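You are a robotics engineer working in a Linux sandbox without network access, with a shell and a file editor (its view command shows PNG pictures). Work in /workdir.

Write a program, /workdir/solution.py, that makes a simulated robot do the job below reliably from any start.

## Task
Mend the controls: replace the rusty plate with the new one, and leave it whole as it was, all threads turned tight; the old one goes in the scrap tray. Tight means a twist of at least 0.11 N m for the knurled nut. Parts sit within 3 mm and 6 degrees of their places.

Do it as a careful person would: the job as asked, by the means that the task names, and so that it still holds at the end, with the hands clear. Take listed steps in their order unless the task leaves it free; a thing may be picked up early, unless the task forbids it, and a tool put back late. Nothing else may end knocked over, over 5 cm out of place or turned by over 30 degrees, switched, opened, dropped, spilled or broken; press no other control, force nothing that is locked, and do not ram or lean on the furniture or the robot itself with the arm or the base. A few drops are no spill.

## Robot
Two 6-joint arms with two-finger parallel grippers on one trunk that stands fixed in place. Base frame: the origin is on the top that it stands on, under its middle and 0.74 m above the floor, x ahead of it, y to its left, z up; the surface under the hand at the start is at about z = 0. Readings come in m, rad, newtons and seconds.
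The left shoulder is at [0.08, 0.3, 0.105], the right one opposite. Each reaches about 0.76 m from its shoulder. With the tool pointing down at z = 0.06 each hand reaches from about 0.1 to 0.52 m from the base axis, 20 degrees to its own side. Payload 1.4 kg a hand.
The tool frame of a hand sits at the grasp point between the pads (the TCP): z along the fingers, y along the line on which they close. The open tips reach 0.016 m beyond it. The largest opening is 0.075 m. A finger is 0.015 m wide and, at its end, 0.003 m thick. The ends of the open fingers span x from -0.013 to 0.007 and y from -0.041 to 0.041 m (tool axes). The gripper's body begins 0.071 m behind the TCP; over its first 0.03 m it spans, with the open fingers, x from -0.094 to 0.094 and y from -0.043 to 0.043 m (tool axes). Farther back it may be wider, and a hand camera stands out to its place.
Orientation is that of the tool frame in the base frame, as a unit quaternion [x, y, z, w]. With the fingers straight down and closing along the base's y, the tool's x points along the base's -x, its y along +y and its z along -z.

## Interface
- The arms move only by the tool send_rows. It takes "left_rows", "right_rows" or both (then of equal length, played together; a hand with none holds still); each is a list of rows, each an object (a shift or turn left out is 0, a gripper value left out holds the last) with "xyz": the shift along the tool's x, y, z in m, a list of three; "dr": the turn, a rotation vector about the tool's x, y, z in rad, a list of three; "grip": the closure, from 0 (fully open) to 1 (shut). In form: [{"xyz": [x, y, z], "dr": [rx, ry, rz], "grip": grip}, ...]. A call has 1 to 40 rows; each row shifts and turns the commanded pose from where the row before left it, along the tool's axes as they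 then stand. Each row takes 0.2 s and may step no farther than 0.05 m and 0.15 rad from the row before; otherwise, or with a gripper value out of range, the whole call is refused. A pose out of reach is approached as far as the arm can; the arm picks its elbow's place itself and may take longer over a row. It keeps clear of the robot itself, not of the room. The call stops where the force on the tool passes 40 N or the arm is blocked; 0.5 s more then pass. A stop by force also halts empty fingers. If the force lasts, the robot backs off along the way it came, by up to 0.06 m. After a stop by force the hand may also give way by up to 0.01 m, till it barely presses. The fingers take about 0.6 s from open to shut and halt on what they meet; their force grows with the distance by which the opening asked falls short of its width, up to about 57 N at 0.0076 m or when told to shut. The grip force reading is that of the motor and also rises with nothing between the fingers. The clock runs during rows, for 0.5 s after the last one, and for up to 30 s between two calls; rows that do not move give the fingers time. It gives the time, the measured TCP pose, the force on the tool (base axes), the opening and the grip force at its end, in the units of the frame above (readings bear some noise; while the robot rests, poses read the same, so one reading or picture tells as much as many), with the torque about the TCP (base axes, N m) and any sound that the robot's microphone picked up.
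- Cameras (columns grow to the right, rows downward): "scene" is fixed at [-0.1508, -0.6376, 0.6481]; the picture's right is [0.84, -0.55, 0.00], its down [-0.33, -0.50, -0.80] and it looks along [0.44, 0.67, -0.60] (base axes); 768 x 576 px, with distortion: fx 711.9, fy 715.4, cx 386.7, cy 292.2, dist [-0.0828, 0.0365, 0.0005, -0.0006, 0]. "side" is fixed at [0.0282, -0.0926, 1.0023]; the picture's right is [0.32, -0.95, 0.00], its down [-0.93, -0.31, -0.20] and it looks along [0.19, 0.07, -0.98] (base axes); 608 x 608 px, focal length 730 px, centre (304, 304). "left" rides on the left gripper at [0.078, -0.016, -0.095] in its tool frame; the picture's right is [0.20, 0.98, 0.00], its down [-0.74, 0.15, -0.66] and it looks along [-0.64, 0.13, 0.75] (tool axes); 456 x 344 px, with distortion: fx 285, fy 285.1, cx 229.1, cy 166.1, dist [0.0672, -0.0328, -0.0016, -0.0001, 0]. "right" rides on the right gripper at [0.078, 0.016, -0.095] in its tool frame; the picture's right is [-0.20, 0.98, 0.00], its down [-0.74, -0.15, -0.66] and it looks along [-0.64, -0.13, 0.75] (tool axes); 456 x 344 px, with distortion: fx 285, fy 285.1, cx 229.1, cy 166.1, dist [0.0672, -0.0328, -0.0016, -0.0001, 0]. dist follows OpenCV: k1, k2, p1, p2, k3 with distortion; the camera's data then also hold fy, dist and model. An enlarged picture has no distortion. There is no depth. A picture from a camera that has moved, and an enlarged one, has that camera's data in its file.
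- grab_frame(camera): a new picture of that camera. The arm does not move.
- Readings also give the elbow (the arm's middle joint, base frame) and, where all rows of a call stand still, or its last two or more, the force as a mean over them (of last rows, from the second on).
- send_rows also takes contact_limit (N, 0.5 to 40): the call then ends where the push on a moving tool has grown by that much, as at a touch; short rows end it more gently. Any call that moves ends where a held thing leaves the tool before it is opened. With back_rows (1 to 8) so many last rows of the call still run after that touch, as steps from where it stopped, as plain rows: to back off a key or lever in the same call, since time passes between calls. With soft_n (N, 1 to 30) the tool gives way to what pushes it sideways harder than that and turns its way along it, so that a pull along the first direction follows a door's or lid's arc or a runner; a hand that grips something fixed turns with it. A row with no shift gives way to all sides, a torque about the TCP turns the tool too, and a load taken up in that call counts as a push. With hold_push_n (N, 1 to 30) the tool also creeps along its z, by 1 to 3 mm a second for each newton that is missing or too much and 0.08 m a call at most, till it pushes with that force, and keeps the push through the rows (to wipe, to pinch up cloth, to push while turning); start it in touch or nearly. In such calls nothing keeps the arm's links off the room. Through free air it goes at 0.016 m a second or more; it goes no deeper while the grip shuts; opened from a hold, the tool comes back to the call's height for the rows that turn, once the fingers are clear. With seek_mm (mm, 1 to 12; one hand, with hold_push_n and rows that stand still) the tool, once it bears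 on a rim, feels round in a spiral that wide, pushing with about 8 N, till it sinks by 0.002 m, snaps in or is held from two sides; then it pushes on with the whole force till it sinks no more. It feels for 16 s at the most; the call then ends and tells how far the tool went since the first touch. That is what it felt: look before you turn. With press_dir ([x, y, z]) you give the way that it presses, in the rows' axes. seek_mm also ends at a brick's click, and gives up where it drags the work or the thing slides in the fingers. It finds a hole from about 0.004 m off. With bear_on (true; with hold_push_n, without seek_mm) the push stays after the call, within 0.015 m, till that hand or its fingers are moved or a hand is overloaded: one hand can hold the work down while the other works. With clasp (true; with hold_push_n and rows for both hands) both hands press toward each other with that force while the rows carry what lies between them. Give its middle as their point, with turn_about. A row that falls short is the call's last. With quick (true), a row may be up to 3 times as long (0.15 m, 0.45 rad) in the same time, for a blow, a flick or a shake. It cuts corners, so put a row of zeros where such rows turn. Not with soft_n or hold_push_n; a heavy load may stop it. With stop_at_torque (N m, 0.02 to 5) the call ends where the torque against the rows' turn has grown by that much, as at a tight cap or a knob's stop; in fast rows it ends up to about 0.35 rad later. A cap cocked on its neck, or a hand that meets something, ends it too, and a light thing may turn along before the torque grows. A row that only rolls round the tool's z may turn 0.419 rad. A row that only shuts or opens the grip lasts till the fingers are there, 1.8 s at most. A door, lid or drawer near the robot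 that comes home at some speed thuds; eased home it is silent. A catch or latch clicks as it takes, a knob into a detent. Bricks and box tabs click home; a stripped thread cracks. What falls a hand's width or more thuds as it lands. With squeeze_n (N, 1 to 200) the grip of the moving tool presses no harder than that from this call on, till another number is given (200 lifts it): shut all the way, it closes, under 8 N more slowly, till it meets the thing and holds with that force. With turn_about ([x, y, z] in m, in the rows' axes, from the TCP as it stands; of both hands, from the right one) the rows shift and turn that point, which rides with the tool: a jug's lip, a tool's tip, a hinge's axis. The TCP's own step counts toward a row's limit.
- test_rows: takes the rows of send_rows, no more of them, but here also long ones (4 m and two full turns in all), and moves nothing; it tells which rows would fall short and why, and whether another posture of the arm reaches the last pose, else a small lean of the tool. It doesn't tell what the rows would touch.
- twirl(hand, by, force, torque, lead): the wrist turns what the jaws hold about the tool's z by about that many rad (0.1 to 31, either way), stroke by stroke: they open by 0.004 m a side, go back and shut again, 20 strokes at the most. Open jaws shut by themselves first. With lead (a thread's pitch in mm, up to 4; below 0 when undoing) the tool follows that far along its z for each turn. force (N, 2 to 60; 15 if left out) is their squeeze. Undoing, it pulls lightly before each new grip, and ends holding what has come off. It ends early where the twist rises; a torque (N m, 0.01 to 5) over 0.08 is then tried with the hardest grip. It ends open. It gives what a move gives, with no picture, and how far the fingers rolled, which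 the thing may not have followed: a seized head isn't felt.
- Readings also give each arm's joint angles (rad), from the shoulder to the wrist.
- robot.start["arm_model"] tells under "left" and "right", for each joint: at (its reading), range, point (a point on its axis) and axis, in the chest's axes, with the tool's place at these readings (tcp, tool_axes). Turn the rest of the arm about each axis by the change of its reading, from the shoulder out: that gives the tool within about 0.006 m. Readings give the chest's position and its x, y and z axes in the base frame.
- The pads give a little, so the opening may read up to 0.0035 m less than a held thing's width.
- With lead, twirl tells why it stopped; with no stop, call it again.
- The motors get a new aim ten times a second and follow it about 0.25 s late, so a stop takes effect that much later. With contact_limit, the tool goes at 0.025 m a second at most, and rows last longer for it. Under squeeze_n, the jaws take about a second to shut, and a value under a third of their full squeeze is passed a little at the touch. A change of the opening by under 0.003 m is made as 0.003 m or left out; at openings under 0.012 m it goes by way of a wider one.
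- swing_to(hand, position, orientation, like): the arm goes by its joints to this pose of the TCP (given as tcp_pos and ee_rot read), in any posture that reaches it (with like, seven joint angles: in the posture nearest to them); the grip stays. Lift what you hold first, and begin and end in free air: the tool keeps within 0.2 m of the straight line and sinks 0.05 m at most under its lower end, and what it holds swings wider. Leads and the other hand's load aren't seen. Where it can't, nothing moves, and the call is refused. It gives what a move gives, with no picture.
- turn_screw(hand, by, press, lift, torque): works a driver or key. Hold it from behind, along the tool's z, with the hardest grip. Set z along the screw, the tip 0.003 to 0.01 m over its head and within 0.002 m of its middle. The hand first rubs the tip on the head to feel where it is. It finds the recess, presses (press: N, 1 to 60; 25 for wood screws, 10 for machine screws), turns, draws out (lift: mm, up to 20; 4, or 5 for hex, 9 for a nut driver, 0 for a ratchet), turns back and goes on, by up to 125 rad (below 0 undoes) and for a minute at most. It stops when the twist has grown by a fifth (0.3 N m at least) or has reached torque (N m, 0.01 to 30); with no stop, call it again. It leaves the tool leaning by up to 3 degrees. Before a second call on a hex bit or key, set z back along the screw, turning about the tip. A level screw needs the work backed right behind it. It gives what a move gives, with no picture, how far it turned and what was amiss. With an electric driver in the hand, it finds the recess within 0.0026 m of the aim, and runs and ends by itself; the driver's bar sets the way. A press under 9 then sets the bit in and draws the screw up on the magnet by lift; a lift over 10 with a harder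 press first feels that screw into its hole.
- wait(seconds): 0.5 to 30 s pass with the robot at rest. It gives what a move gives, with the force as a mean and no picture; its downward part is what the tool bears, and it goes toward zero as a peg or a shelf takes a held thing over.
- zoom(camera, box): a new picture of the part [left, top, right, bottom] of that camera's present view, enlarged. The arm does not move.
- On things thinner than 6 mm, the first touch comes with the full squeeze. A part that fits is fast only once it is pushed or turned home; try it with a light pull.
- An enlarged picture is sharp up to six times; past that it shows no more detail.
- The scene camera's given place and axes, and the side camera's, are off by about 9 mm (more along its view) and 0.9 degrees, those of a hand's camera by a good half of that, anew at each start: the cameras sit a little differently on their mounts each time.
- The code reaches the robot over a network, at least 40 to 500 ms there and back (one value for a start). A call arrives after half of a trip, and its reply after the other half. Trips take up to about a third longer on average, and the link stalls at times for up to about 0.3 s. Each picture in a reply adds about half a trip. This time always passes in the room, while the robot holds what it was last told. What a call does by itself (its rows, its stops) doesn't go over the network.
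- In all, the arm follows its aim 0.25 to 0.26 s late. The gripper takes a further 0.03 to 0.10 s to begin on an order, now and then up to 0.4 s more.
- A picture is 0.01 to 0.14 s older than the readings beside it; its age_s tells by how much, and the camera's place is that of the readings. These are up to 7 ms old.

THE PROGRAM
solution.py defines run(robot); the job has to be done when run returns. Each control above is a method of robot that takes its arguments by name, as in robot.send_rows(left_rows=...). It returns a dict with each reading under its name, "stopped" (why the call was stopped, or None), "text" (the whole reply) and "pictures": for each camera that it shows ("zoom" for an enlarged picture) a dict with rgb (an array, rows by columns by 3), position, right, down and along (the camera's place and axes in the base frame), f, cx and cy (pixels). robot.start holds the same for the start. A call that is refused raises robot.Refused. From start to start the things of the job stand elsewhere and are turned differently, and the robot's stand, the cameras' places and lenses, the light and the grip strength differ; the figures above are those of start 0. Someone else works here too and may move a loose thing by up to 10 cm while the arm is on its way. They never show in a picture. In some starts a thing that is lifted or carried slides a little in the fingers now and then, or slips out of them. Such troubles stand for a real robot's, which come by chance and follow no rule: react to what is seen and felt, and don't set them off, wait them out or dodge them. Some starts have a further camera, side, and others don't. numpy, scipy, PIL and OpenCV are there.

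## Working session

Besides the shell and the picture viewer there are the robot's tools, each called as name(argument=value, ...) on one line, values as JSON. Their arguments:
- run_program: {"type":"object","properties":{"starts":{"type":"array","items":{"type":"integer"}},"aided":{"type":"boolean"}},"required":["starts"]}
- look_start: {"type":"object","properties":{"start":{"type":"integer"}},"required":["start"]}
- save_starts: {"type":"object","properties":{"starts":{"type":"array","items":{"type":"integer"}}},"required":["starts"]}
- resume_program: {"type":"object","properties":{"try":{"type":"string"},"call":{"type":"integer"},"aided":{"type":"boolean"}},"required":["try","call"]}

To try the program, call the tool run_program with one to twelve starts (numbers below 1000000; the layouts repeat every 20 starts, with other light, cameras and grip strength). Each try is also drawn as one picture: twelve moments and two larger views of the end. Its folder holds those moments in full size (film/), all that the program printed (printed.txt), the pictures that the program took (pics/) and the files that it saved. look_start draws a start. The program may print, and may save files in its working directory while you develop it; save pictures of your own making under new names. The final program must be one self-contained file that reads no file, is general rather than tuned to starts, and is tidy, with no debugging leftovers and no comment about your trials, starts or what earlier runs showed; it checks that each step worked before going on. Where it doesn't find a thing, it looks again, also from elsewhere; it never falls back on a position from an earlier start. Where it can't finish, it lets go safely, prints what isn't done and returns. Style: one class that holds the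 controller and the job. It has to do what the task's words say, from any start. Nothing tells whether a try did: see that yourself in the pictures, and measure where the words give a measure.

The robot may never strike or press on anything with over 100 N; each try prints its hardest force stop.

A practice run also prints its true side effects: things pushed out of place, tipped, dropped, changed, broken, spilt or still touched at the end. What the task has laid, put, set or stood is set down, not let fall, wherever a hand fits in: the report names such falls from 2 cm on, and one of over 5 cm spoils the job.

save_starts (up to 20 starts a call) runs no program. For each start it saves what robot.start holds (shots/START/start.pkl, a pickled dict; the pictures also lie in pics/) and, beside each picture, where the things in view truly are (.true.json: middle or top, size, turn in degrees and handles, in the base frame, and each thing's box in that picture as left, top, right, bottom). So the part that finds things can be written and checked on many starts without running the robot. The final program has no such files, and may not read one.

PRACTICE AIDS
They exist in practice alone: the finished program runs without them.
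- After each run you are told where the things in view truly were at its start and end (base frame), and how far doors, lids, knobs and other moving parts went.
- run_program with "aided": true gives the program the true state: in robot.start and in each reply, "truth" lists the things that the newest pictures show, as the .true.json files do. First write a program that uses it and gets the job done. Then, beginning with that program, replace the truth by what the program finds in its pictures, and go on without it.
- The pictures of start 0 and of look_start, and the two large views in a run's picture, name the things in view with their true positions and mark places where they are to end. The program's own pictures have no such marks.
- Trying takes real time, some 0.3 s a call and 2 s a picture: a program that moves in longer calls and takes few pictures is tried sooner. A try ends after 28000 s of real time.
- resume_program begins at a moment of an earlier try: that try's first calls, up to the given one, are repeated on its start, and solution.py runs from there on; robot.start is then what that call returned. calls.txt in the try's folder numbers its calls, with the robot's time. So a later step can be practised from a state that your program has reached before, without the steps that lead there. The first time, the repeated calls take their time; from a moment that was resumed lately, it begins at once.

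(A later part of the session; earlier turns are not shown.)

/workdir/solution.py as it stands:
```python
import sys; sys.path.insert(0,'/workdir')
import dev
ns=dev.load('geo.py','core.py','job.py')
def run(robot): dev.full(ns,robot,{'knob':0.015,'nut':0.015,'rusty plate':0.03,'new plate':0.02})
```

```bash
cd /workdir && sed -n 1,345p job.py
```

```text
    # ------------------------------------------------------------ finding loose parts

    def others(self, part):
        return [other for other in (*self.knobs, *self.nuts, self.rusty, self.new, self.tray) if other is not part]

    def ground(self, part, small=True):
        """The relief of all that is known to stand about, but for one part, with or without loose small ones."""
        solids = [placed(shape, self.jig) for shape in self.jig_solids() if shape is not JIG_WIRING]
        for other in self.others(part):
            if other.seen and (small or not other.round):
                solids += [placed(shape, other.frame) for shape in (TRAY_WALLS if other is self.tray else [other.shape])]
        return relief(solids)

    def match(self, view, part, frame, span, yaws=(0.0,), doubt=0.7 * MM):
        """A part's pose in a view, sought within span m of a pose whose height is in some doubt; None if not there."""
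        lying = pose(rotation=frame[:3, :3]) if part.round else np.eye(4)
        outlines, expected = outlines_for(view, part, lying), inverse(view.camera) @ frame @ inverse(lying)
        if part.round:
            start = best_of(*sweep(view, [expected], outlines, grid(span, 0.5 * MM) @ view.camera[:3, :3]))
            found = fit(view, start, outlines, [5 * MM + doubt, 5 * MM + doubt, doubt, 0.01, 0.01, 0.01], (8, 6, 4, 3))
        else:
            frames = [expected @ upright((0, 0, 0), yaw) for yaw in yaws]
            shifts = grid(span, max(2 * MM, span / 16)) @ view.camera[:3, :3]
            fits = [fit(view, start, outlines, [0.02, 0.02, 3 * MM, 0.02, 0.02, 0.1], (8, 6, 4, 3, 2, 2), step=3)
                    for start in (expected, best_of(*sweep(view, frames, outlines, shifts, least=0.1)))]
            found = max(fits, key=lambda found: found.count)
        self.note(part.kind, view, found, outlines)
        if found.share > (0.45 if part.round else 0.7) and found.count > 30:
            return view.camera @ found.frame @ lying
        return None

    def spot(self, part, span):
        """Look for a part within span m of where it was; tells whether it is there."""
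        view = self.look(apply(part.frame, part.middle), 0.045 + 2 * span) if part.round else self.look()
        frame = self.match(self.without_alike(view, part), part, part.frame, span)
        part.seen = frame is not None
        if part.seen:
            part.frame = frame
        return part.seen

    def viewpoints(self, part):
        """Poses from which to look for a part: over the place where it is thought to be, then all round it."""
        guess, hand = part.frame[:2, 3].copy(), self.hand
        rings = [(0, 0, turn) for turn in (0, 1.2, -1.2)]
        rings += [(radius, angle, turn) for turn in (0, 1.2, -1.2) for radius, count in ((0.08, 4), (0.16, 6))
                  for angle in np.linspace(0, 2 * np.pi, count, endpoint=False)]
        for radius, angle, turn in rings:
            x, y = guess + radius * np.array([np.sin(angle), np.cos(angle)])
            if part.round:
                self.use(hand if y * SIDE[hand] > -0.06 else OTHER[hand])
            target = self.facing((np.clip(x, 0.2, self.jig[0, 3] + 0.1), y, 0.135), turn) @ pose((0.025, 0, 0))
            if self.reaches(target, 0.3):
                yield target

    def search(self, part):
        """Find a part whose place is only guessed."""
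        finder = self.find_round if part.round else self.find_tray if part is self.tray else self.find_plate
        for target in self.viewpoints(part):
            if not self.held and self.width() < OPEN - 5 * MM:
                self.move(raised(self.tool(), max(0, CLEAR - self.tool()[2, 3])))
                self.open_to(OPEN)
            self.travel(target)
            frame = finder(self.look(), part)
            if frame is not None:
                part.frame, part.seen = frame, True
                return
        raise Unfinished(f"a {part.kind} was not found")

    def find_tray(self, view, part):
        for patch in patches(view, coloured(view, "tray"), 0.028)[:1]:
            if patch.area > 1e-3:
                frame = self.match(view, part, upright((*patch.middle, 0)), 0.08, np.radians(np.arange(0, 180, 5)))
                return None if frame is None else upright((*frame[:2, 3], 0), heading(frame))
        return None

    def find_plate(self, view, part):
        outlines = outlines_for(view, part)
        for guess, roll in product(plate_guesses(view), (0, 0.6, -0.6)):
            found = fit(view, inverse(view.camera) @ guess @ pose(rotation=(0, roll, 0)), outlines,
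                        [0.01, 0.01, 0.015, 0.2, 0.3, 0.1], (8, 6, 5, 4, 3, 2, 2), step=3)
            frame = view.camera @ found.frame
            lies = -0.01 < apply(frame, PLATE.vertices)[:, 2].min() < 0.07 and tilt(frame) < 0.75
            if found.share > 0.86 and found.count > 95 and lies and frame[0, 3] < self.jig[0, 3] + 0.13:
                self.note(part.kind, view, found, outlines)
                if is_rusty(view, found.frame) == (part is self.rusty):
                    return frame
        return None

    def find_round(self, view, part):
        """Look closely at the spots in a view that may be a lost knob or nut."""
        to_camera, eye = inverse(view.camera), view.camera[:3, 3]
        if part.kind == "knob":
            base, above = np.zeros_like(view.hidden), np.zeros_like(view.hidden)
            paint(view, base, JIG_BASE, to_camera @ self.jig, 2 * MM)
            for shape in self.jig_solids()[:-1]:
                paint(view, above, shape, to_camera @ self.jig, 0)
            view.hidden |= base & ~above
        scores, points = round_guesses(self.without_alike(view, part), part)
        scores -= np.linalg.norm(points[:, :2] - part.frame[:2, 3], axis=1)
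        points = points[np.argsort(-scores)]
        ground, heights = self.ground(part, small=False), np.arange(60, -1, -1) * MM
        for point in points[points[:, 0] < self.jig[0, 3] + 0.215][:5]:
            ray = eye + np.outer((heights + part.middle[2] - eye[2]) / (point[2] - eye[2]), point - eye)
            point = ray[np.argmax(ground(ray) >= heights)]
            frame = None if self.accounted_for(part, point) else self.lying(part, point)[1]
            if frame is not None and not self.accounted_for(part, apply(frame, part.middle)):
                return self.identify(part, frame)
        return None

    def alike(self, part):
        """The poses that the other parts of a kind are known to have."""
        return [self.seat(other) if other.fitted else other.frame for other in self.others(part)
                if other.kind == part.kind and (other.fitted or other.seen)]

    def without_alike(self, view, part):
        for frame in self.alike(part):
            paint(view, view.hidden, part.shape, inverse(view.camera) @ frame, MM)
        return view

    def accounted_for(self, part, point):
        return any(np.linalg.norm(apply(frame, part.middle) - point) < 0.7 * part.size[0] for frame in self.alike(part))

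    def lying(self, part, point, scores=0.0):
        """Add an enlarged picture to the scores of the ways in which a round part may lie; gives the best pose too."""
        view = self.without_alike(self.look(point, 0.06), part)
        frames = [inverse(view.camera) @ pose(point) @ rest for rest in resting_poses(part)]
        outlines = outlines_for(view, part)
        contrasts, frames = sweep(view, frames, outlines, grid(12 * MM, 0.8 * MM) @ view.camera[:3, :3])
        shares = [fit(view, frame, outlines, [5 * MM] * 3 + [0.01] * 3, (6, 4, 3)).share for frame in frames]
        scores = scores + contrasts + shares
        return scores, self.match(view, part, view.camera @ best_of(scores, frames), MM, doubt=10 * MM)

    def identify(self, part, frame):
        """How a round part lies, from close by and from two sides, since one outline can mean two poses."""
        scores = 0.0
        for turn in (-0.8, 0.8):
            point = apply(frame, part.middle)
            self.travel(self.facing((min(point[0], self.jig[0, 3] + 0.1), point[1], max(CLEAR, point[2] + 0.05)), turn))
            scores, frame = self.lying(part, point, scores)
            if frame is None:
                return None
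        if part.kind == "nut" and frame[:3, 2] @ part.frame[:3, 2] < 0:    # its two faces look the same
            frame = flipped(part, frame)
        lowest = apply(frame, part.shape.vertices)[:, 2].min()
        return raised(frame, -lowest) if lowest < 6 * MM else frame

    # ------------------------------------------------------------ taking and setting down

    def fits_in(self, ground, target, part, opening):
        """Whether the arm reaches a pose with the hand clear of the relief, and of what may stand behind the work."""
        points = apply(target, hand_points(part.size[0], opening))
        behind = 2 * (points[:, 0] - max(self.jig[0, 3] + 0.12, apply(target, (0, 0, TIP))[0] + 0.02))
        return ((points[:, 2] + part.give > np.maximum(ground(points), behind)).all()
                and self.reaches(target) and self.reaches(raised(target, 0.03)) and self.keeps_clear(target))

    def grasp(self, part, frame):
        """The best tool pose and opening with which to take a part as it lies; None if there is none."""
        middle, axis, shifts = apply(frame, part.middle), frame[:3, 2], [0]
        if not part.round:
            along = heading(self.jig) - SIDE[self.hand] * np.pi / 2
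            yaws = along + wrap(heading(frame) - heading(self.jig), np.pi) + np.array([0, np.pi])
            shifts = np.array([0, 25, -25, 50, -50] if abs(frame[2, 0]) < 0.35 else []) * MM
        elif abs(axis[2]) < 0.95:
            yaws = np.arctan2(axis[1], axis[0]) + np.array([0, np.pi])
        else:
            yaws = heading(self.facing(middle)) + TURNS
        options = []
        for (rank, yaw), shift in product(enumerate(yaws), shifts):
            point = middle + shift * frame[:3, 1]
            turn = self.turn_of(pointing_down(point, yaw))
            if abs(turn) < ROLL + 0.15:
                down = self.facing(point, np.clip(turn, -ROLL, ROLL))
                square = np.arctan2(-axis @ down[:3, 0], axis[2])
                for lean, opening in product(LEANS, (part.opening, part.size[0] + 8 * MM)):
                    cost = abs(wrap(lean - square)) + rank * (0.003 if part.round else 0.3) + 12 * abs(shift) - 0.1 * opening
                    lowest = (np.interp(lean, (-0.4, 0, 0.4), (6.6 * MM, 0, -4.1 * MM)), 0, TIP)
                    target = raised(down, -part.depth) @ pose(rotation=(0, lean, 0)) @ inverse(pose(lowest))
                    options.append((cost, target, opening))
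        ground = self.ground(part)
        return next(((target, opening) for _, target, opening in sorted(options, key=lambda option: option[0])
                     if self.fits_in(ground, target, part, opening)), None)

    def take(self, part, frame):
        """Shut the fingers on a part that lies at a pose; tells whether they hold it."""
        self.send([{"grip": 1.0}], squeeze_n=part.squeeze)
        self.note("took")
        if self.holding(part):
            self.hold(part, inverse(self.tool()) @ frame)
        return self.holding(part)

    def hold(self, part, frame):
        """Note the grip on a part that lay at a pose in the tool's frame; the pads centre it and set it square."""
        middle = apply(frame, part.middle) * (1, 0, 1)
        part.grip = (pose(middle, (0, np.arctan2(frame[0, 2], frame[2, 2]), 0))
                     @ upright(-part.middle, 0 if part.round else np.pi / 2))
        part.spin = (0 if part.fitted else part.spin) + np.arctan2(frame[1, 0], frame[1, 1])
        part.fitted, part.seen, self.held = False, False, part

    def take_from_seat(self, part):
        """Take a knob or a plate off the posts."""
        plan = self.grasp(part, self.seat(part))
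        if plan is None:
            raise Unfinished(f"a {part.kind} is out of reach")
        relative = inverse(self.seat(part)) @ plan[0]
        self.open_to(plan[1])
        self.approach(lambda: self.seat(part) @ relative)
        if self.take(part, self.seat(part)):
            self.move(raised(self.tool(), SHAFT_TOP + 12 * MM - self.seat(part)[2, 3]), step=0.005)
        else:
            part.fitted, part.frame = False, self.seat(part)
            self.open_to(plan[1])

    def pick(self, part):
        """Pick up a loose part where it was seen; tells whether that worked."""
        plan = self.grasp(part, part.frame)
        if plan is None:
            self.drag(part)
            return False
        relative = inverse(part.frame) @ plan[0]
        self.open_to(plan[1])
        if not (self.travel(raised(plan[0], 0.03)) and self.spot(part, 0.015)):
            return False
        self.settle(raised(part.frame @ relative, 0.03), 2 * MM, 3 * MM)
        self.move(part.frame @ relative, step=0.008)
        self.spot(part, 6 * MM)
        self.settle(part.frame @ relative, 1.5 * MM, 0.8 * MM, 0.03)
        self.note("taking")
        if not self.take(part, part.frame):
            part.seen = False
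            self.open_to(plan[1])
            return False
        self.move(raised(self.tool(), 0.025), step=0.008)
        return True

    def drag(self, part):
        """Press the shut fingertips on a part that they cannot get round, and draw it toward free ground."""
        ground, body, middle = self.ground(part), apply(part.frame, part.shape.vertices), apply(part.frame, part.middle)
        filled = np.concatenate([middle + share * (body - middle) for share in (0.3, 0.65, 1)])

        def hindrance(way):
            remote = max(0.1, abs(middle[0] + way[0] - self.jig[0, 3]))
            return ground(filled + way).mean() + ground(filled + way / 2).mean() + 0.2 * remote

        def room(target):
            points = apply(target, hand_points(0, 0))
            return self.reaches(target, 0.3) + min(0, np.min(points[:, 2] - ground(points)))

        way = min((apply(upright((0, 0, 0), angle), (0.03, 0, 0)) for angle in np.arange(16) * np.pi / 8), key=hindrance)
        top = middle + (0, 0, np.ptp(body[:, 2]) / 2 if part.round else MM)
        start = max((self.facing(top + (0, 0, TIP), turn) for turn in TURNS), key=room)
        end = pose(way - (0, 0, 0 if part.round else top[2])) @ start
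        part.seen = False
        if self.travel(raised(start, 0.03)):
            self.open_to(0)
            self.settle(raised(start, 5 * MM), 1.5 * MM, 2 * MM)
            self.move(raised(start, -6 * MM), raised(end, -6 * MM), step=0.004)
            self.note("dragged")
            self.move(raised(self.tool(), 0.03), step=0.01)

    def measure_grip(self):
        """See how the held part sits between the fingers."""
        part, to_camera = self.held, inverse(self.mount[self.hand])
        if part.round:
            view = self.look(apply(self.tool() @ part.grip, part.middle), 0.05, past_load=False)
            spread, span = [2 * MM, 0.3 * MM, 0.7 * MM, 0.005, 0.03, 0.001], 7 * MM
        else:
            view = self.look(past_load=False)
            spread, span = [0.5 * MM, 3 * MM, 2 * MM, 0.05, 0.1, 0.01], 10 * MM
        outlines = outlines_for(view, part)
        shifts = np.outer(np.linspace(-span, span, 41), to_camera[:3, 0])
        found = fit(view, best_of(*sweep(view, [to_camera @ part.grip], outlines, shifts)), outlines,
                    spread, (10, 8, 6, 4, 3, 2), step=3)
        self.note("held", view, found, outlines)
        if found.share > 0.6 and found.count > 20:
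            part.grip = self.mount[self.hand] @ found.frame

    def placing(self, part, spots):
        """The spot and tool pose at which the held round part comes down on the table as upright as may be."""
        square, ground = wrap(np.pi - np.arctan2(part.grip[0, 2], part.grip[2, 2])), self.ground(part)
        body = apply(part.grip, part.shape.vertices)
        for lean, spot, turn in product(sorted(LEANS, key=lambda lean: abs(lean - square)), spots, TURNS):
            target = self.facing(spot, turn) @ pose(rotation=(0, lean, 0))
            middle = apply(target @ part.grip, part.middle)
            lowest = apply(target, np.r_[body, fingertips(0)[0].vertices])[:, 2].min()
            target = pose((*(spot - middle)[:2], -lowest)) @ target
            if self.fits_in(ground, target, part, part.opening):
                return spot, target
        raise Unfinished(f"there is no free place for a {part.kind}")

    def bare(self, view, spot):
        """Whether there is nothing but the table around a spot."""
        disc = grid(0.026, 0.002)
        disc = spot + disc[np.linalg.norm(disc, axis=1) < 0.026]
        pixels = project(view, apply(inverse(view.camera), disc))
        shown = inside(view, pixels) & (sample(view.hidden, pixels[None])[0] == 0)
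        if shown.mean() < 0.4:
            return False
        light, warm, red = sample(cv2.GaussianBlur(view.channels["any"], (0, 0), 1), pixels[None])[0][shown].T
        odd = (np.abs(light - np.median(light)) > 0.4) | (np.abs(warm) > 0.2) | (np.abs(red) > 0.2)
        self.note(f"bare: shown {shown.mean():.2f} odd {odd.mean():.3f} light {np.median(light):.2f}")
        return odd.mean() < 0.02 and abs(np.median(light)) < 0.45

    def set_down(self, target, ease=0.0):
        """Lower the held part till it or the fingertips touch, ease up a little if asked, let go and draw back.

        Tells whether it did; where something is in the way, it keeps hold.
        """
        if not self.travel(raised(target, 0.04)):
            return False
        self.move(raised(target, 6 * MM), step=0.015)
        self.move(raised(target, -2 * MM), step=0.003)
        if self.tool()[2, 3] < target[2, 3] + 0.012:
            self.settle(target, 5 * MM, 1.5 * MM, 0.05, 2)
        self.note("setting down")
        if self.tool()[2, 3] > target[2, 3] + 0.008:
            self.move(raised(target, 0.04), step=0.01)
            return False
        if ease:
            self.settle(raised(self.tool(), ease), 5 * MM, 1.5 * MM, 0.05, 3)
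        self.open_to(self.held.opening)
        self.move(raised(target, 30 * MM), step=0.01)
        return True

    def park(self):
        """Set the held knob or nut down on a bare spot beside the jig, as near to its post as may be."""
        part = self.held
        self.measure_grip()
        row = 1 if part.kind == "knob" else -1
        taken = [other.frame[:3, 3] for other in self.others(part) if other.seen and other.round]
        spots = [apply(self.jig, (side * x, y, 0)) for side in (row, -row) for x in (0.078, 0.105)
                 for y in sorted(np.arange(-4, 5) * 0.024, key=lambda y: abs(y - POSTS[part.post]))]
        spots = [spot for spot in spots if all(np.linalg.norm(spot - other) > 0.04 for other in taken)]
        while True:
            spot, target = self.placing(part, spots)
            self.travel(self.facing((*spot[:2], CLEAR)))
            if self.bare(self.look(), spot) and self.set_down(target):
                break
            spots = [other for other in spots if other is not spot]
        if tilt(target @ part.grip) < 0.1:
            part.frame = upright(spot, heading(part.frame))
            self.spot(part, 0.015)

    def stand(self, part):
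        """Work toward having a loose knob or nut upright on the table, where its post's hand can take it squarely.
```

```bash
cd /workdir && sed -n 346,680p job.py; cat dev.py build.py key.py
```

```text
        One that lies otherwise is taken with the tool leaning one way and set down with it leaning the other.
        """
        if self.held:
            self.park()
        if not part.seen:
            self.search(part)
        self.use_nearer(self.on_jig(part.post, 0))
        plan = self.grasp(part, part.frame)
        if plan and tilt(part.frame) < 0.1 and abs(part.frame[2, 3]) < 5 * MM and tilt(plan[0]) > np.pi - 0.03:
            return True
        if plan is None or tilt(part.frame) > 0.3:
            self.use_nearer(part.frame[:3, 3])
        self.pick(part)
        return False

    # ------------------------------------------------------------ turning the nuts

    def over_nut(self, post, height, turn=0.0):
        """The tool at a post, with its tips a height above the plate."""
        return self.facing(self.on_jig(post, NUT_SEAT + TIP + height), turn)

    def stroke_range(self, post):
        """The turns of the tool between which it stays upright over a post."""
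        ends = []
        for sign in (-1, 1):
            turn = 0.3
            while turn < 1.85 and self.reaches(self.over_nut(post, 8 * MM, sign * (turn + 0.1))):
                turn += 0.1
            ends.append(sign * turn)
        return ends

    def roll(self, post, end, heights, pace=0.3, **options):
        """Turn the tool about a post, while its tips pass through some heights above the plate."""
        start = wrap(heading(self.tool()) - heading(self.over_nut(post, 0)))
        shares = np.linspace(0, 1, int(max(3, np.ceil(abs(end - start) / pace))) + 1)[1:]
        heights = np.interp(shares, np.linspace(0, 1, len(heights)), heights)
        targets = [self.over_nut(post, height, start + share * (end - start)) for share, height in zip(shares, heights)]
        if pace > 0.13:
            options.update(quick=True, turn_step=0.4)
        self.move(*targets, **options)

    def wind_back(self, post, turn, rise):
        """Let go of a nut that stands a rise above its seat, and place the fingers for the next stroke."""
        height = max(0.6 * MM, rise - 0.5 * MM)
        self.roll(post, turn, [height + lift * MM for lift in (1, 3, 3, 3, 0)], opening=26 * MM)
        self.settle(self.over_nut(post, height, turn), 2 * MM, 0.6 * MM + rise / 4, 0.04)
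        self.note("settled")
        return height

    def unscrew(self, nut):
        """Undo a nut stroke by stroke, trying it with a light pull once it may be free, and lift it off."""
        post = nut.post
        self.open_to(nut.opening)
        self.approach(lambda: self.over_nut(post, 3 * MM))
        low, high = self.stroke_range(post)
        lead, rise = PITCH * (high - low) / (2 * np.pi), 0.0
        for stroke in range(int(2 * THREAD / lead)):
            height = self.wind_back(post, low, rise)
            lay = inverse(self.tool()) @ raised(self.seat(nut), rise)
            self.roll(post, high, [height, height + lead], opening=0, squeeze_n=40 if stroke else 60)
            self.note("rolled")
            rise = min(rise + lead, THREAD)
            if rise < THREAD:
                continue
            before = self.tool()[2, 3]
            self.move(self.over_nut(post, height + 13 * MM, high), step=0.004)
            self.note("pulled")
            if not self.holding(nut):
                self.open_to(nut.opening)
                if self.height_on_post(nut, rise) is None:
                    nut.fitted, nut.frame = False, self.seat(nut)
                    return
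            elif self.tool()[2, 3] > before + 6 * MM:
                self.hold(nut, lay)
                self.move(self.facing(self.on_jig(post, CLEAR), high), step=0.006)
                return
            self.move(self.over_nut(post, height, high), step=0.006)
        raise Unfinished("a nut did not come off")

    def twist_felt(self):
        return self.state[self.hand + "_wrist_torque"][2]

    def screw_on(self, nut):
        """Start the held nut on its thread and run it down; tells whether it got tight."""
        post = nut.post
        low, high = self.stroke_range(post)
        lead = PITCH * (high - low) / (2 * np.pi)
        self.leave()
        nut.fitted = True
        self.roll(post, low, [self.tool()[2, 3] - TIP - NUT_SEAT - 4 * MM] * 2, pace=0.12)
        self.note("started")
        rise, free = THREAD - lead / 2, [self.twist_felt()]
        for stroke in range(int(2 * THREAD / lead)):
            height = self.wind_back(post, high, rise) - (3 * MM if stroke < 2 else 0)
            self.roll(post, low, [height, height - lead], opening=0, squeeze_n=40)
            self.note("rolled")
            rise, self.friction[post] = max(rise - lead, 0), np.median(free)
            if stroke < 3 or (self.holding(nut) and self.twist_felt() < self.friction[post] + 0.08):
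                free.append(self.twist_felt())
            elif self.wrench(nut) > TIGHT / 2 and self.wrench(nut) > TIGHT:
                return True
        return False

    def wrench(self, nut):
        """A short stroke with the hardest grip; gives the twist with which the nut held out against it."""
        height, felt = self.wind_back(nut.post, 0.5, 1.5 * MM), []
        for turn in (0.17, -0.16, -0.5):
            self.roll(nut.post, turn, [height] * 2, pace=0.12, opening=None if felt else 0, squeeze_n=200)
            felt.append(self.twist_felt() - self.friction[nut.post])
        self.note(f"tightened {np.round(felt, 2)}")
        return np.mean(felt) * self.holding(nut)

    # ------------------------------------------------------------ putting parts on the posts

    def carrying(self, point, yaw):
        """The tool pose that has the held part upright with its foot on a point, and a plate or knob along a yaw."""
        if self.held.round:
            away = heading(self.facing(point))
            turn = np.clip(wrap(yaw - self.held.spin - away), -0.8, 0.8) * (self.held.kind == "knob")
            return upright(point, away + turn) @ inverse(self.held.grip)
        both = [upright(point, yaw + turn) @ inverse(self.held.grip) for turn in (0, np.pi)]
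        return min(both, key=lambda target: abs(self.turn_of(target)))

    def over_post(self, height, shift=(0, 0)):
        """The tool pose that has the held part on its post's axis, with its foot at a height."""
        return self.carrying(apply(self.jig, (shift[0], POSTS[self.held.post] + shift[1], height)), heading(self.jig))

    def foot_height(self):
        return (self.tool() @ self.held.grip)[2, 3]

    def thread(self, *ledges):
        """Carry the held part to its post, measure both there, and lower it past some ledges; tells whether it went."""
        self.hover(lambda: self.over_post(SHAFT_TOP + 10 * MM))
        self.measure_grip()
        self.settle(self.over_post(SHAFT_TOP + 5 * MM), 2 * MM, 2 * MM)
        self.sight()
        if all(self.lower_past(ledge) for ledge in ledges):
            return True
        self.move(self.over_post(SHAFT_TOP + 10 * MM), step=0.005)
        return False

    def lower_past(self, ledge):
        """Lower the held part past a ledge on its post; where it catches, circle lightly till it sinks."""
        for centre in np.array([(0, 0), (0, 0), (1, 0), (-1, 0), (0, 1), (0, -1)]) * 1.5 * MM:
            self.move(self.over_post(ledge + 4 * MM, centre), step=0.005)
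            self.settle(self.over_post(ledge + 2 * MM, centre), 0.7 * MM, MM, 0.015, 4)
            self.move(self.over_post(ledge - 4 * MM, centre), step=0.003)
            self.note(f"down {ledge * 1e3:.0f} {centre * 1e3} foot {self.foot_height() * 1e3:.1f}")
            if self.foot_height() > ledge - 1.2 * MM:
                circles = [self.over_post(ledge - (0.5 + 4 * share) * MM,
                                          centre + (3 + 3 * share) * MM * np.array([np.cos(angle), np.sin(angle)]))
                           for share, angle in np.linspace((0, 0), (1, 8 * np.pi), 33)]
                self.move(*circles, self.over_post(ledge - 4 * MM, centre))
                self.note(f"circled foot {self.foot_height() * 1e3:.1f}")
            if self.foot_height() < ledge - 1.2 * MM:
                return True
        return False

    def withdraw(self, part):
        self.open_to(part.opening)
        self.move(raised(self.tool(), 0.03), step=0.01)
        self.sight()

    def height_on_post(self, part, rise=0.0):
        """How far above its seat a picture shows a part, which is expected at a rise; None if it is not there."""
        seat = self.seat(part)
        view = self.look(apply(seat, part.middle), 0.05) if part.round else self.look()
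        frame = self.match(view, part, raised(seat, rise), 3 * MM, doubt=3 * MM)
        if frame is None or np.linalg.norm(frame[:2, 3] - seat[:2, 3]) > 4 * MM:
            return None
        self.note(f"height on post {(frame[:3, 3] - seat[:3, 3]) * 1e3}")
        return frame[2, 3] - seat[2, 3]

    def is_home(self, part):
        """Whether a part is seen on its seat, from here or else from one of two other sides."""
        for turn in (-0.8, 0.8, None):
            height = self.height_on_post(part)
            if height is not None and abs(height) < 4 * MM:
                return True
            if turn:
                self.hover(lambda: self.facing(self.on_jig(part.post, CLEAR + 0.01), turn))
        return False

    # ------------------------------------------------------------ the steps
    # Each goes on from how things stand and tells whether its aim is reached, so that it can be repeated.

    def take_off(self, part):
        if part.fitted:
            self.use_nearer(self.on_jig(part.post, 0))
            (self.unscrew if part.kind == "nut" else self.take_from_seat)(part)
        return self.stand(part)

    def scrap(self, plate):
        self.use("right")
        if not (self.held and self.tray.seen):
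            self.search(self.tray)
        if plate.fitted:
            self.take_from_seat(plate)
        elif not self.held:
            self.search(plate)
            if self.in_tray(plate):
                return True
            self.pick(plate)
        if self.held:
            self.travel(self.carrying((*self.tray.frame[:2, 3], 0.086), heading(self.tray.frame)))
            if self.spot(self.tray, 0.01):
                self.measure_grip()
                target = self.carrying((*self.tray.frame[:2, 3], TRAY_FLOOR), heading(self.tray.frame))
                self.set_down(raised(target, max(0, TRAY_FLOOR - apply(target, (0, 0, TIP))[2])), 2.5 * MM)
        return False

    def in_tray(self, plate):
        body = apply(inverse(self.tray.frame) @ plate.frame, PLATE.vertices)
        return (np.abs(body).max(0) < (0.05, 0.105, 0.018)).all()

    def fit_plate(self, plate):
        self.use("left")
        if not self.held:
            self.search(plate)
            if not self.pick(plate):
                return False
            self.measure_grip()
        if not self.thread(SHAFT_TOP, BUSH_TOP):
            return False
        self.move(self.over_post(PLATE_SEAT - 3 * MM), step=0.003)
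        self.note(f"plate foot {self.foot_height() * 1e3:.1f}")
        self.move(self.over_post(PLATE_SEAT + MM))
        plate.fitted = True
        self.withdraw(plate)
        plate.fitted = self.is_home(plate)
        return plate.fitted

    def fit_nut(self, nut):
        """The thread takes one way up only, so a nut that would not tighten is taken off and turned over."""
        if nut.fitted:
            self.unscrew(nut)
            if self.held:
                nut.grip = flipped(nut, nut.grip)
        if not (self.stand(nut) and self.pick(nut) and self.thread(SHAFT_TOP, BUSH_TOP)):
            return False
        tight = self.screw_on(nut)
        self.withdraw(nut)
        return tight

    def retighten(self, nuts):
        """Tightening a nut eases the others, so all are gone over till none of them gives."""
        twists = []
        for nut in nuts[::SIDE[self.hand]]:
            self.use_nearer(self.on_jig(nut.post, 0))
            self.open_to(nut.opening)
            self.approach(lambda: self.over_nut(nut.post, 3 * MM))
            twists += [self.wrench(nut), self.wrench(nut)]
            self.withdraw(nut)
        return min(twists) > TIGHT

    def fit_knob(self, knob):
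        """A knob is home when it has been heard to snap and is seen on its seat; else it is taken off again."""
        if knob.fitted:
            self.take_from_seat(knob)
        snaps = self.snaps
        if not (self.stand(knob) and self.pick(knob) and self.thread(SHAFT_TOP)):
            return False
        self.move(self.over_post(KNOB_SEAT), step=0.004)
        for beyond in (18 * MM, 30 * MM, 42 * MM):
            self.move(self.over_post(KNOB_SEAT - beyond), step=0.003)
            if self.snaps > snaps:
                break
        self.note(f"pushed {self.foot_height() * 1e3:.1f} {self.snaps > snaps}")
        self.move(self.over_post(KNOB_SEAT), step=0.008)
        knob.fitted = True
        self.withdraw(knob)
        return self.is_home(knob) and self.snaps > snaps

    def persist(self, step, part):
        self.note(f"STEP {step.__name__} {getattr(part, 'kind', 'all')[:4]}{getattr(part, 'post', '')}")
        for attempt in range(12):
            try:
                if step(part):
                    return
            except Slipped:
                self.note("TROUBLE slipped")
            self.note(f"AGAIN {step.__name__} {attempt}")
        raise Unfinished("the step failed again and again")

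    def prepare(self):
        for hand in ("right", "left"):
            self.use(hand)
            self.calibrate_camera()
        self.find_jig()
        self.tray.frame, self.new.frame = self.jig @ pose((0, -0.26, 0)), self.jig @ pose((0.03, 0.245, 0))

    def let_go(self):
        """Lower what is held till it rests on something, and open the fingers."""
        self.aim[self.hand], self.trim[self.hand] = self.reading(), np.zeros(6)
        if self.held:
            with suppress(Slipped):
                self.move(raised(self.tool(), -self.foot_height() - 0.01), step=0.004, contact_limit=10)
        self.open_to(min(self.width() + 0.015, OPEN))

    def mend(self):
        steps = [("take the knobs off", self.take_off, self.knobs),
                 ("take the nuts off", self.take_off, self.nuts),
                 ("put the rusty plate in the tray", self.scrap, [self.rusty]),
                 ("put the new plate on", self.fit_plate, [self.new]),
                 ("screw the nuts on", self.fit_nut, self.nuts),
                 ("make sure that all nuts are tight", self.retighten, [self.nuts]),
                 ("push the knobs on", self.fit_knob, self.knobs)]
        try:
            self.prepare()
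            while steps:
                _, step, parts = steps[0]
                for part in parts[::SIDE[self.hand]]:
                    self.persist(step, part)
                del steps[0]
        except (Unfinished, self.robot.Refused) as reason:
            print(f"Stopped: {reason}. Not done: {'; '.join(name for name, _, _ in steps)}.")
            self.note("FAILED")
            self.let_go()
        self.rest()


def run(robot):
    Mender(robot).mend()
"""development harness: logging, overlays, checkpoints"""
import time;T0=time.time()
import pickle, os, sys, traceback, numpy as np, cv2
np.set_printoptions(linewidth=220,suppress=True,precision=2)
OUT=sys.stdout
RNG=np.random.default_rng()
def logto():
    global OUT
    OUT=sys.stdout;sys.stdout=open('log.txt','w',buffering=1)
def say(*a):
    print(*a);print(*a,file=OUT,flush=True)
def load(*files):
    ns={'__name__':'mend'}
    exec(compile(''.join(open('/workdir/'+f).read() for f in files),'mend','exec'),ns)
    return ns
class Proxy:
    def __init__(s,robot,n=0): s._r=robot;s.start=robot.start;s.Refused=robot.Refused;s.n=n;s.truth=robot.start.get('truth');s.pic=None;s.known={};s.J=next((t for t in s.truth or[] if t['name']=='control jig'),dict(centre=[0,0,0],yaw=-90))
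    def __getattr__(s,name):
        f=getattr(s._r,name)
        def g(**k):
            s.n+=1;r=f(**k)
            if 'truth' in r: s.truth=r['truth']
            if r.get('pictures'): s.pic=list(r['pictures'].values())[0]
            if r.get('stopped'): print('   [%d] STOPPED %s: %s'%(s.n,name,r['stopped']))
            extra=[l for l in r['text'].split('\n') if not l.startswith(('stops so far','left_','right_','chest','time_s','left joints','right joints','taken','every row is')) and 'it has an f' not in l]
            if extra: print('   [%d] %s says:'%(s.n,name),' | '.join(extra))
            return r
        return g
def make(ns,verbose=True):
    M=ns['Mender'];project=ns['project']
    class Dev(M):
        k=0;failed=False
        def note(s,tag,view=None,found=None,outlines=None):
            if view is None:
                if tag.startswith('FAILED'): s.failed=True;say('FAILED',s.robot.n)
                if tag.startswith(('STEP','TROUBLE','FAILED','AGAIN')): s.checkpoint('_'.join(tag.split()[1:])+'_%d'%s.robot.n)
                s.show(tag)
                if tag.startswith(('STEP','TROUBLE')): s.moved()
                return
            im=view.rgb.copy();im[view.hidden>0]=im[view.hidden>0]*0.8+np.array([0,0,40])
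            if found is not None:
                for ch,P,n in outlines(found.frame,5,True):
                    for u in project(view,P): im[int(round(u[1])),int(round(u[0]))]=(0,255,0)
                W=view.camera@found.frame
                if s.jig is not None: W=ns['inverse'](s.jig)@W
                if verbose and (tag!='jig' or found.share<0.88 or np.abs(W[:3,3]).max()>0.003): print('   [%d] fit %s share %.2f n %d sigma'%(s.robot.n,tag,found.share,found.count),np.sqrt(np.diag(np.linalg.inv(found.information+1e3*np.eye(6))))[:3]*1e3,'at',W[:3,3]*1e3)
            os.makedirs('ov',exist_ok=True);cv2.imwrite('ov/%04d_%s.jpg'%(s.robot.n,tag.split()[0]),im[...,::-1],[1,90])
        hazard={};armed=True
        def send(s,rows,**o):
            p=s.held and s.armed and s.hazard.get(s.held.kind,0)
            if p and all('xyz' in r for r in rows) and s.foot_height()>0.004:
                hit=np.nonzero(RNG.random(len(rows))<p)[0]
                if len(hit):
                    k=hit[0];s.armed=False
                    s.call('send_rows',**{s.hand+'_rows':rows[:k]+[dict(rows[k],grip=1-(s.width()+0.009)/0.075)]+rows[k+1:k+2]},**o)
                    s.call('wait',seconds=0.5);s.aim[s.hand]=s.reading()
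                    s.show('INJECTED '+s.held.kind)
                    return M.send(s,[{'grip':1.0}])
            return M.send(s,rows,**o)
        def persist(s,step,part):
            s.armed=True;M.persist(s,step,part)
        def search(s,part):
            n=s.robot.n;M.search(s,part);s.report('FOUND after %d calls'%(s.robot.n-n),part)
        def report(s,tag,part):
            F=ns['inverse'](s.jig)@part.frame;c=ns['apply'](F,part.middle)*1e3
            for t in s.robot.truth or[]:
                if t['name']=='control jig': s.robot.J=t
            J=s.robot.J;T=[(ns['apply'](ns['inverse'](ns['upright']((*J['centre'][:2],0),np.radians(J['yaw']+90))),t['centre'])*1e3,t.get('tilt'),t.get('yaw')) for t in s.robot.truth or[] if part.kind in t['name'] and 'centre' in t]
            t=min(T,key=lambda t:np.linalg.norm(t[0]-c)) if T else None
            print('[%d]'%s.robot.n,tag,part.kind,c.round(),'tilt %.0f yaw %.0f'%(np.degrees(ns['tilt'](F)),np.degrees(ns['heading'](F))),'| true',t and (t[0].round().tolist(),t[1],t[2]))
        def look(s,*a,**k):
            v=M.look(s,*a,**k);os.makedirs('lk',exist_ok=True)
            p=dict(s.robot.pic);p['rgb']=cv2.imencode('.png',p['rgb'])[1]
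            pickle.dump(dict(pic=p,st=s.snap(),truth=s.robot.truth,chest=s.robot.start['chest position']),open('lk/%04d.pkl'%s.robot.n,'wb'));return v
        def snap(s):
            d={k:v for k,v in s.__dict__.items() if k not in('robot','lens')};d['state']={k:v for k,v in s.state.items() if k not in('pictures','truth')};return d
        def checkpoint(s,name):
            d=s.snap();d['lens']={h:type(v)(focal=v.focal,centre=v.centre,size=v.size) for h,v in s.lens.items()}
            pickle.dump((s.robot.n,d),open('ck_%s.pkl'%name,'wb'));pass
        def show(s,tag=''):
            hand=s.hand;T=s.tool()
            if s.jig is not None: T=ns['inverse'](s.jig)@T
            z=T[:3,2]
            print('[%d]'%s.robot.n,tag,hand[0].upper(),'t %.0f'%s.state['time_s'],'tcp',np.round(T[:3,3]*1e3,1),'lean',np.degrees(z[:2]).round(1),'yaw %.1f'%np.degrees(ns['heading'](T)),'F',s.state[hand+'_contact_force'],'Tz',s.state[hand+'_wrist_torque'][2],'w %.1f'%(s.width()*1e3),s.state[hand+'_grip_force'])
        def moved(s):
            """print what the truth shows to have changed place"""
            out=[]
            for t in s.robot.truth or[]:
                if 'centre' not in t: continue
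                old=s.robot.known.setdefault(t['name'],[])
                if not any(np.abs(np.array(t['centre'])-o).max()<0.0025 for o in old):
                    old.append(np.array(t['centre']));out.append((t['name'],t['centre'],t.get('yaw'),t.get('tilt')))
            if out: print('   NEWLY',out)
        def truth(s,*names):
            print('   truth',[(t['name'][:7],t['centre'],t.get('yaw'),t.get('tilt')) for t in s.robot.truth or[] if 'centre' in t and any(n in t['name'] for n in names)])
    def new(robot,ck=None):
        if ck is None: return Dev(Proxy(robot))
        n,d=pickle.load(open('/workdir/runs/'+ck,'rb'));m=Dev.__new__(Dev);m.__dict__.update(d);m.robot=Proxy(robot,n)
        print('resumed',m.state['time_s'],robot.start.get('time_s'));return m
    return new
def full(ns,robot,hazard={}):
    logto();D=make(ns);m=D(robot);type(m).hazard=hazard;m.moved()
    try: m.mend();say('ENDED' if m.failed else 'DONE','t',m.state['time_s'],'real %.0f'%(time.time()-T0),'cpu %.0f'%time.process_time())
    except Exception as e:
        traceback.print_exc(file=sys.stdout);say('FAILED',m.robot.n,repr(e));m.checkpoint('failed');m.show('FAILED');m.robot.wait(seconds=1);m.robot.grab_frame(camera='scene');m.moved();m.look();m.moved()
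"""python3 build.py [log]: make the self-contained solution.py"""
import re,sys,ast
s=''.join(open(f).read() for f in('geo.py','core.py','job.py'))
stub='    def note(self, *details):\n        pass\n\n'
assert stub in s
if len(sys.argv)>1:
    s=s.replace(stub,'''    def note(self, tag, view=None, found=None, outlines=None):
        if not hasattr(self, "log"):
            self.log = open("log.txt", "w", buffering=1)
            np.set_printoptions(linewidth=220, suppress=True, precision=2)
        to_jig = np.eye(4) if self.jig is None else inverse(self.jig)
        if view is not None:
            W = to_jig @ view.camera @ found.frame
            if tag != "jig" or found.share < 0.88 or np.abs(W[:3, 3]).max() > 0.003:
                print("   [%d] fit %s share %.2f n %d at" % (self.n, tag, found.share, found.count), W[:3, 3] * 1e3, file=self.log)
            return
        hand, T = self.hand, to_jig @ self.tool()
        print("[%d]" % self.n, tag, hand[0].upper(), "t %.0f" % self.state["time_s"], "tcp", np.round(T[:3, 3] * 1e3, 1), "lean", np.degrees(T[:2, 2]).round(1),
              "yaw %.1f" % np.degrees(heading(T)), "F", self.state[hand + "_contact_force"], "Tz", self.state[hand + "_wrist_torque"][2],
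              "w %.1f" % (self.width() * 1e3), self.state[hand + "_grip_force"], file=self.log)
        if tag.startswith(("AGAIN", "TROUBLE")):
            print(self.n, tag)

    n = 0

''')
    s=s.replace('''        self.snaps += "snap" in reply["text"]
''','''        self.snaps += "snap" in reply["text"]
        self.n += 1
        for line in reply["text"].split("\\n"):
            if line.startswith(("heard", "stopped")):
                self.note(line[:110])
''').replace('''        to_camera = inverse(self.mount[hand])
        if point is None:
''','''        to_camera = inverse(self.mount[hand])
        self.n += 1
        if point is None:
''')
else:
    s=s.replace(stub,'')
    s=re.sub(r'^ *self\.note\(.*\)\n','',s,flags=re.M)
    s=s.replace('for attempt in range(12):','for _ in range(12):')
    s=s.replace('''            try:
                if step(part):
                    return
            except Slipped:
''','''            with suppress(Slipped):
                if step(part):
                    return
''')
    assert 'note(' not in s
ast.parse(s);open('solution.py','w').write(s);print(len(s.splitlines()),'lines')
import re,sys
run,st=sys.argv[1:3];lo,hi=(int(x) for x in (sys.argv[3:5] or (0,99999)));pat=sys.argv[5] if len(sys.argv)>5 else 'INJECTED|AGAIN|FOUND|STOPPED|dragged|FAILED|Stopped|says|STEP'
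n=0
for l in open(f'runs/{run}_start{st}/log.txt'):
    m=re.match(r'\s*\[(\d+)\]',l);n=int(m[1]) if m else n
    if lo<=n<=hi and re.search(pat,l) and 'heard: pop' not in l and not re.search(r'says: stops so far[^|]*$',l):
        l=re.sub(r' sigma \[.*?\]','',l.strip());l=re.sub(r' Tz \S+','',l);l=re.sub(r'\s+',' ',l)
        if 'STEP' in l: l=l.split(' tcp')[0]
        if pat!='.' and ('AGAIN' in l or 'INJ' in l): l=l.split(' lean')[0]
        print(l[:170])
```

```bash
cd /workdir && cp solution.py devwrap_inject.py && for f in geo core job; do cp $f.py ${f}_v5.py; done; python3 key.py 033 12 320 400 . | head -90
```

```text
[323] fit held share 0.99 n 74 at [-2.57 47.57 78.57]
[331] down 63 [0. 0.] foot 59.4 L t 601 tcp [-0.1 47.2 75. ] lean [-0.8 1.1] yaw -59.2 F [0.7, -1.7, 1.1] w 14.8 33.7
[337] INJECTED nut L t 608 tcp [ 0.7 47.8 67.9] lean [-0.9 1.1] yaw -58.9 F [-1.2, 1.6, -0.1] w 23.8 0.0
[339] down 51 [0. 0.] foot 51.9 L t 611 tcp [ 1.1 47.5 67.5] lean [-1.2 0.9] yaw -58.8 F [-1.4, -1.2, 6.2] w 14.6 29.4
[340] circled foot 51.8 L t 619 tcp [ 1.2 47.6 67.4] lean [-1.6 0.4] yaw -58.6 F [1.4, -2.5, 6.4] w 14.6 33.7
[345] down 51 [0. 0.] foot 51.9 L t 624 tcp [ 0.2 47.1 67.5] lean [-0.6 1.1] yaw -59.2 F [2.1, -4.5, 4.2] w 14.6 33.3
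[346] circled foot 51.4 L t 632 tcp [ 0.1 47. 67. ] lean [0.2 1.6] yaw -59.2 F [1.9, -3.6, 7.6] w 14.6 34.0
[349] down 51 [1.5 0. ] foot 51.7 L t 635 tcp [ 1.2 47.5 67.3] lean [-0.8 1.6] yaw -59.0 F [0.4, -2.1, 2.0] w 14.6 33.7
[350] circled foot 51.7 L t 643 tcp [ 0.9 47.5 67.3] lean [-1.1 1.1] yaw -58.5 F [1.9, -3.9, 3.0] w 14.6 33.5
[356] down 51 [-1.5 0. ] foot 52.3 L t 650 tcp [-0.5 47.1 67.9] lean [-0.3 0.9] yaw -59.1 F [3.3, -3.8, 1.5] w 14.6 33.9
[357] circled foot 52.2 L t 658 tcp [ 0.2 47.7 67.8] lean [0.3 1.4] yaw -59.0 F [2.0, -2.7, 1.2] w 14.6 33.9
[363] down 51 [0. 1.5] foot 52.5 L t 664 tcp [ 0.5 48.6 68.1] lean [-0.8 1.1] yaw -59.0 F [0.0, -1.5, -0.5] w 14.5 33.0
[364] circled foot 52.9 L t 672 tcp [ 0.6 48.5 68.4] lean [-1.1 1.1] yaw -58.6 F [3.5, -7.3, -0.1] w 14.5 33.3
[370] down 51 [ 0. -1.5] foot 52.6 L t 679 tcp [ 0.2 46.7 68.2] lean [-0.6 0.8] yaw -59.5 F [3.3, -6.1, 0.4] w 14.5 32.5
[371] circled foot 53.0 L t 686 tcp [-0.3 46.7 68.6] lean [0.4 0.6] yaw -59.6 F [0.0, 2.1, -2.8] w 14.5 33.2
[372] AGAIN fit_nut 0 L t 688 tcp [ 1.6 46.4 76. ] lean [-0.2 1.2] yaw -59.5 F [-4.3, 6.4, -15.5] w 14.5 32.7
[373] fit held share 0.24 n 20 at [-0.4 49.89 60.33]
[376] bare: shown 1.00 odd 0.726 light -0.77 L t 691 tcp [-72.6 39.7 80.7] lean [-0. 0.8] yaw -72.1 F [3.3, -5.7, -12.5] w 14.5 33.6
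[379] bare: shown 0.86 odd 0.601 light -0.86 L t 693 tcp [-69.6 48.8 80.2] lean [ 0.9 -2.4] yaw -70.9 F [3.9, -11.4, -11.5] w 14.5 33.3
[382] bare: shown 0.78 odd 0.592 light -0.89 L t 696 tcp [-69.1 70.9 82.3] lean [ 1.3 -3.6] yaw -69.3 F [2.3, -8.9, -13.2] w 14.5 33.7
[383] test_rows says: left hand would fall short: row 2 (row 2: joint 4 at its end (1 is at the shoulder); short by 0.005 m and 0.0 rad; another posture of the arm reache
[384] STOPPED send_rows: stopped in row 6 (left hand): the held thing left the tool; the commanded pose is now the measured one
[384] send_rows says: stopped in row 6 (left hand): the held thing left the tool; the commanded pose is now the measured one
[384] TROUBLE slipped L t 699 tcp [-72.4 -12.3 104. ] lean [ 0.5 -2.8] yaw -73.6 F [-0.6, 1.2, -0.7] w 0.0 43.8
NEWLY [('new plate', [0.179, 0.006, 0.046], -61.0, 5), ('knurled nut', [0.156, 0.048, 0.055], 8.0, 5), ('knurled nut', [0.166, -0.017, 0.003], 54.0, 2), ('knurled nut', [
[384] AGAIN fit_nut 1 L t 699 tcp [-72.4 -12.3 104. ] lean [ 0.5 -2.8] yaw -73.6 F [-0.6, 1.2, -0.7] w 0.0 43.8
[389] fit nut share 0.34 n 33 at [-19.11 -25.74 27.26]
[390] fit nut share 0.52 n 50 at [-42.34 13.79 0.14]
[392] fit nut share 0.33 n 35 at [-29.97 16.3 6.04]
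[395] fit nut share 0.48 n 51 at [-59.37 104.91 -2.31]
[397] fit nut share 0.14 n 13 at [-69.37 90.6 -2.1 ]
[400] fit nut share 0.52 n 58 at [-110.53 65.88 6.41]
```

```bash
cd /workdir && python3 key.py 033 25 575 635 . | head -70; echo ------; python3 key.py 033 13 70 110 . | head -60
```

```text
[576] fit held share 1.00 n 66 at [-2.96 1.36 72.67]
[584] down 63 [0. 0.] foot 61.4 L t 876 tcp [ 0.9 -1.7 77. ] lean [-0.6 0.8] yaw -53.2 F [-0.8, 0.2, -0.4] w 14.7 33.3
[587] INJECTED nut L t 880 tcp [ 0.2 -0.2 67.9] lean [-0.6 1. ] yaw -53.2 F [1.2, -0.6, 0.3] w 23.7 0.0
[592] down 51 [0. 0.] foot 52.0 L t 884 tcp [ 0.1 -0.8 67.6] lean [-1. 1.2] yaw -53.1 F [1.7, -2.1, 3.8] w 14.6 33.3
[593] circled foot 52.3 L t 892 tcp [-0.3 -1.3 67.8] lean [-1.2 1.4] yaw -53.3 F [4.9, -5.9, 4.2] w 14.6 32.9
[599] down 51 [0. 0.] foot 52.0 L t 897 tcp [ 0.3 -1.1 67.6] lean [-1. 1.2] yaw -53.1 F [0.5, -0.6, 2.7] w 14.6 32.6
[600] circled foot 52.4 L t 904 tcp [ 0.4 -1.1 68. ] lean [-1. 1.4] yaw -52.5 F [1.6, -2.6, 0.3] w 14.6 32.8
[606] down 51 [1.5 0. ] foot 52.2 L t 909 tcp [ 0.8 -0.9 67.8] lean [-0.9 0.2] yaw -53.1 F [1.7, -4.0, 1.1] w 14.6 32.7
[607] circled foot 52.6 L t 917 tcp [ 1. -0.9 68.2] lean [-1. -0.2] yaw -52.8 F [-0.3, -1.5, 0.9] w 14.6 32.8
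[610] down 51 [-1.5 0. ] foot 52.8 L t 920 tcp [-0.2 -1.9 68.4] lean [-0.6 0.8] yaw -53.5 F [0.6, -0.8, 0.0] w 14.6 32.7
[611] circled foot 53.0 L t 927 tcp [ 0.6 -1.1 68.6] lean [0.2 1.2] yaw -53.5 F [0.7, -2.5, 0.1] w 14.6 32.9
[617] down 51 [0. 1.5] foot 53.2 L t 932 tcp [ 1. -0.7 68.8] lean [-0.7 0.6] yaw -52.9 F [0.4, -2.7, 0.0] w 14.6 32.6
[618] circled foot 53.3 L t 940 tcp [ 1.1 -0.7 68.9] lean [-1.1 0.2] yaw -52.6 F [0.3, -2.6, -0.6] w 14.6 33.3
[624] down 51 [ 0. -1.5] foot 53.6 L t 945 tcp [-0. -2.2 69.1] lean [-0.9 1.2] yaw -53.6 F [2.9, -2.4, 1.2] w 14.6 32.8
[625] circled foot 53.8 L t 952 tcp [ 0.7 -1.4 69.4] lean [-0.1 1.1] yaw -53.5 F [0.3, -2.2, 1.3] w 14.6 32.5
[626] AGAIN fit_nut 0 L t 954 tcp [ 5.8 -5.8 70.7] lean [-0.2 1.2] yaw -53.4 F [2.4, -3.3, -9.2] w 14.6 33.2
[627] fit held share 0.71 n 45 at [ 6.17 -5.73 55.41]
[629] STOPPED send_rows: stopped in row 5 (left hand): the held thing left the tool; the commanded pose is now the measured one
[629] send_rows says: stopped in row 5 (left hand): the held thing left the tool; the commanded pose is now the measured one
[629] TROUBLE slipped L t 957 tcp [-58.8 15.5 103.2] lean [ 0.9 -0.6] yaw -61.2 F [-0.2, 0.5, -0.4] w 0.0 43.1
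NEWLY [('new plate', [0.286, 0.024, 0.043], -91.0, 180), ('knurled nut', [0.286, 0.072, 0.047], 96.0, 0), ('knurled nut', [0.286, 0.024, 0.052], 20.0, 0), ('control jig',
[629] AGAIN fit_nut 1 L t 957 tcp [-58.8 15.5 103.2] lean [ 0.9 -0.6] yaw -61.2 F [-0.2, 0.5, -0.4] w 0.0 43.1
[634] fit nut share 0.61 n 57 at [ 3.94 -5.7 53.19]
------
[79] took L t 76 tcp [ 0.1 0.1 69.2] lean [0.3 0.3] yaw -47.3 F [0.5, 0.9, -0.4] w 17.8 41.5
[81] INJECTED knob L t 79 tcp [-0.7 0.2 83. ] lean [-0.1 0.6] yaw -47.6 F [0.3, 0.6, -1.2] w 26.8 0.1
[82] send_rows says: heard: snap
[82] TROUBLE slipped L t 80 tcp [ 0. -0.5 88.2] lean [0.2 0.5] yaw -47.6 F [0.2, 0.2, 0.4] w 0.0 0.0
[82] AGAIN take_off 0 L t 80 tcp [ 0. -0.5 88.2] lean [0.2 0.5] yaw -47.6 F [0.2, 0.2, 0.4] w 0.0 0.0
[87] fit knob share 0.88 n 113 at [-0.16 2.08 54.48]
[89] fit knob share 0.95 n 123 at [ 0.64 0.44 53.11]
[91] fit knob share 0.74 n 98 at [-0.92 1. 54.92]
[91] FOUND after 9 calls knob [-1. 1. 64.] tilt 0 yaw -0 | true ([0.0, 0.0, 62.0], 0, -90.0)
[96] fit knob share 0.89 n 93 at [-0.81 0.73 54.2 ]
[99] fit knob share 0.78 n 109 at [-0.87 0.85 53.53]
[101] taking L t 100 tcp [-1.9 0.7 70.7] lean [ 0.1 -0.1] yaw -47.3 F [-1.4, 1.6, -2.3] w 37.6 0.0
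[102] took L t 102 tcp [-0.5 1.8 70.1] lean [ 0.4 -0.1] yaw -46.9 F [0.7, 1.0, -0.1] w 17.9 41.6
[103] AGAIN take_off 1 L t 103 tcp [-0.5 2.9 71.8] lean [-0.6 0.9] yaw -46.9 F [-6.2, 6.0, -15.1] w 17.9 40.9
[104] fit held share 0.91 n 91 at [-0.67 2.93 54.73]
[107] bare: shown 0.73 odd 0.969 light -0.52 L t 105 tcp [62.4 -2.7 74. ] lean [-4.8 1.9] yaw -38.5 F [-12.6, 4.4, -14.4] w 17.9 40.4
[110] bare: shown 0.58 odd 0.964 light -0.45 L t 106 tcp [ 67.3 -13.1 72.8] lean [-4.7 4. ] yaw -40.6 F [-5.5, 6.7, -14.8] w 17.9 41.1
```

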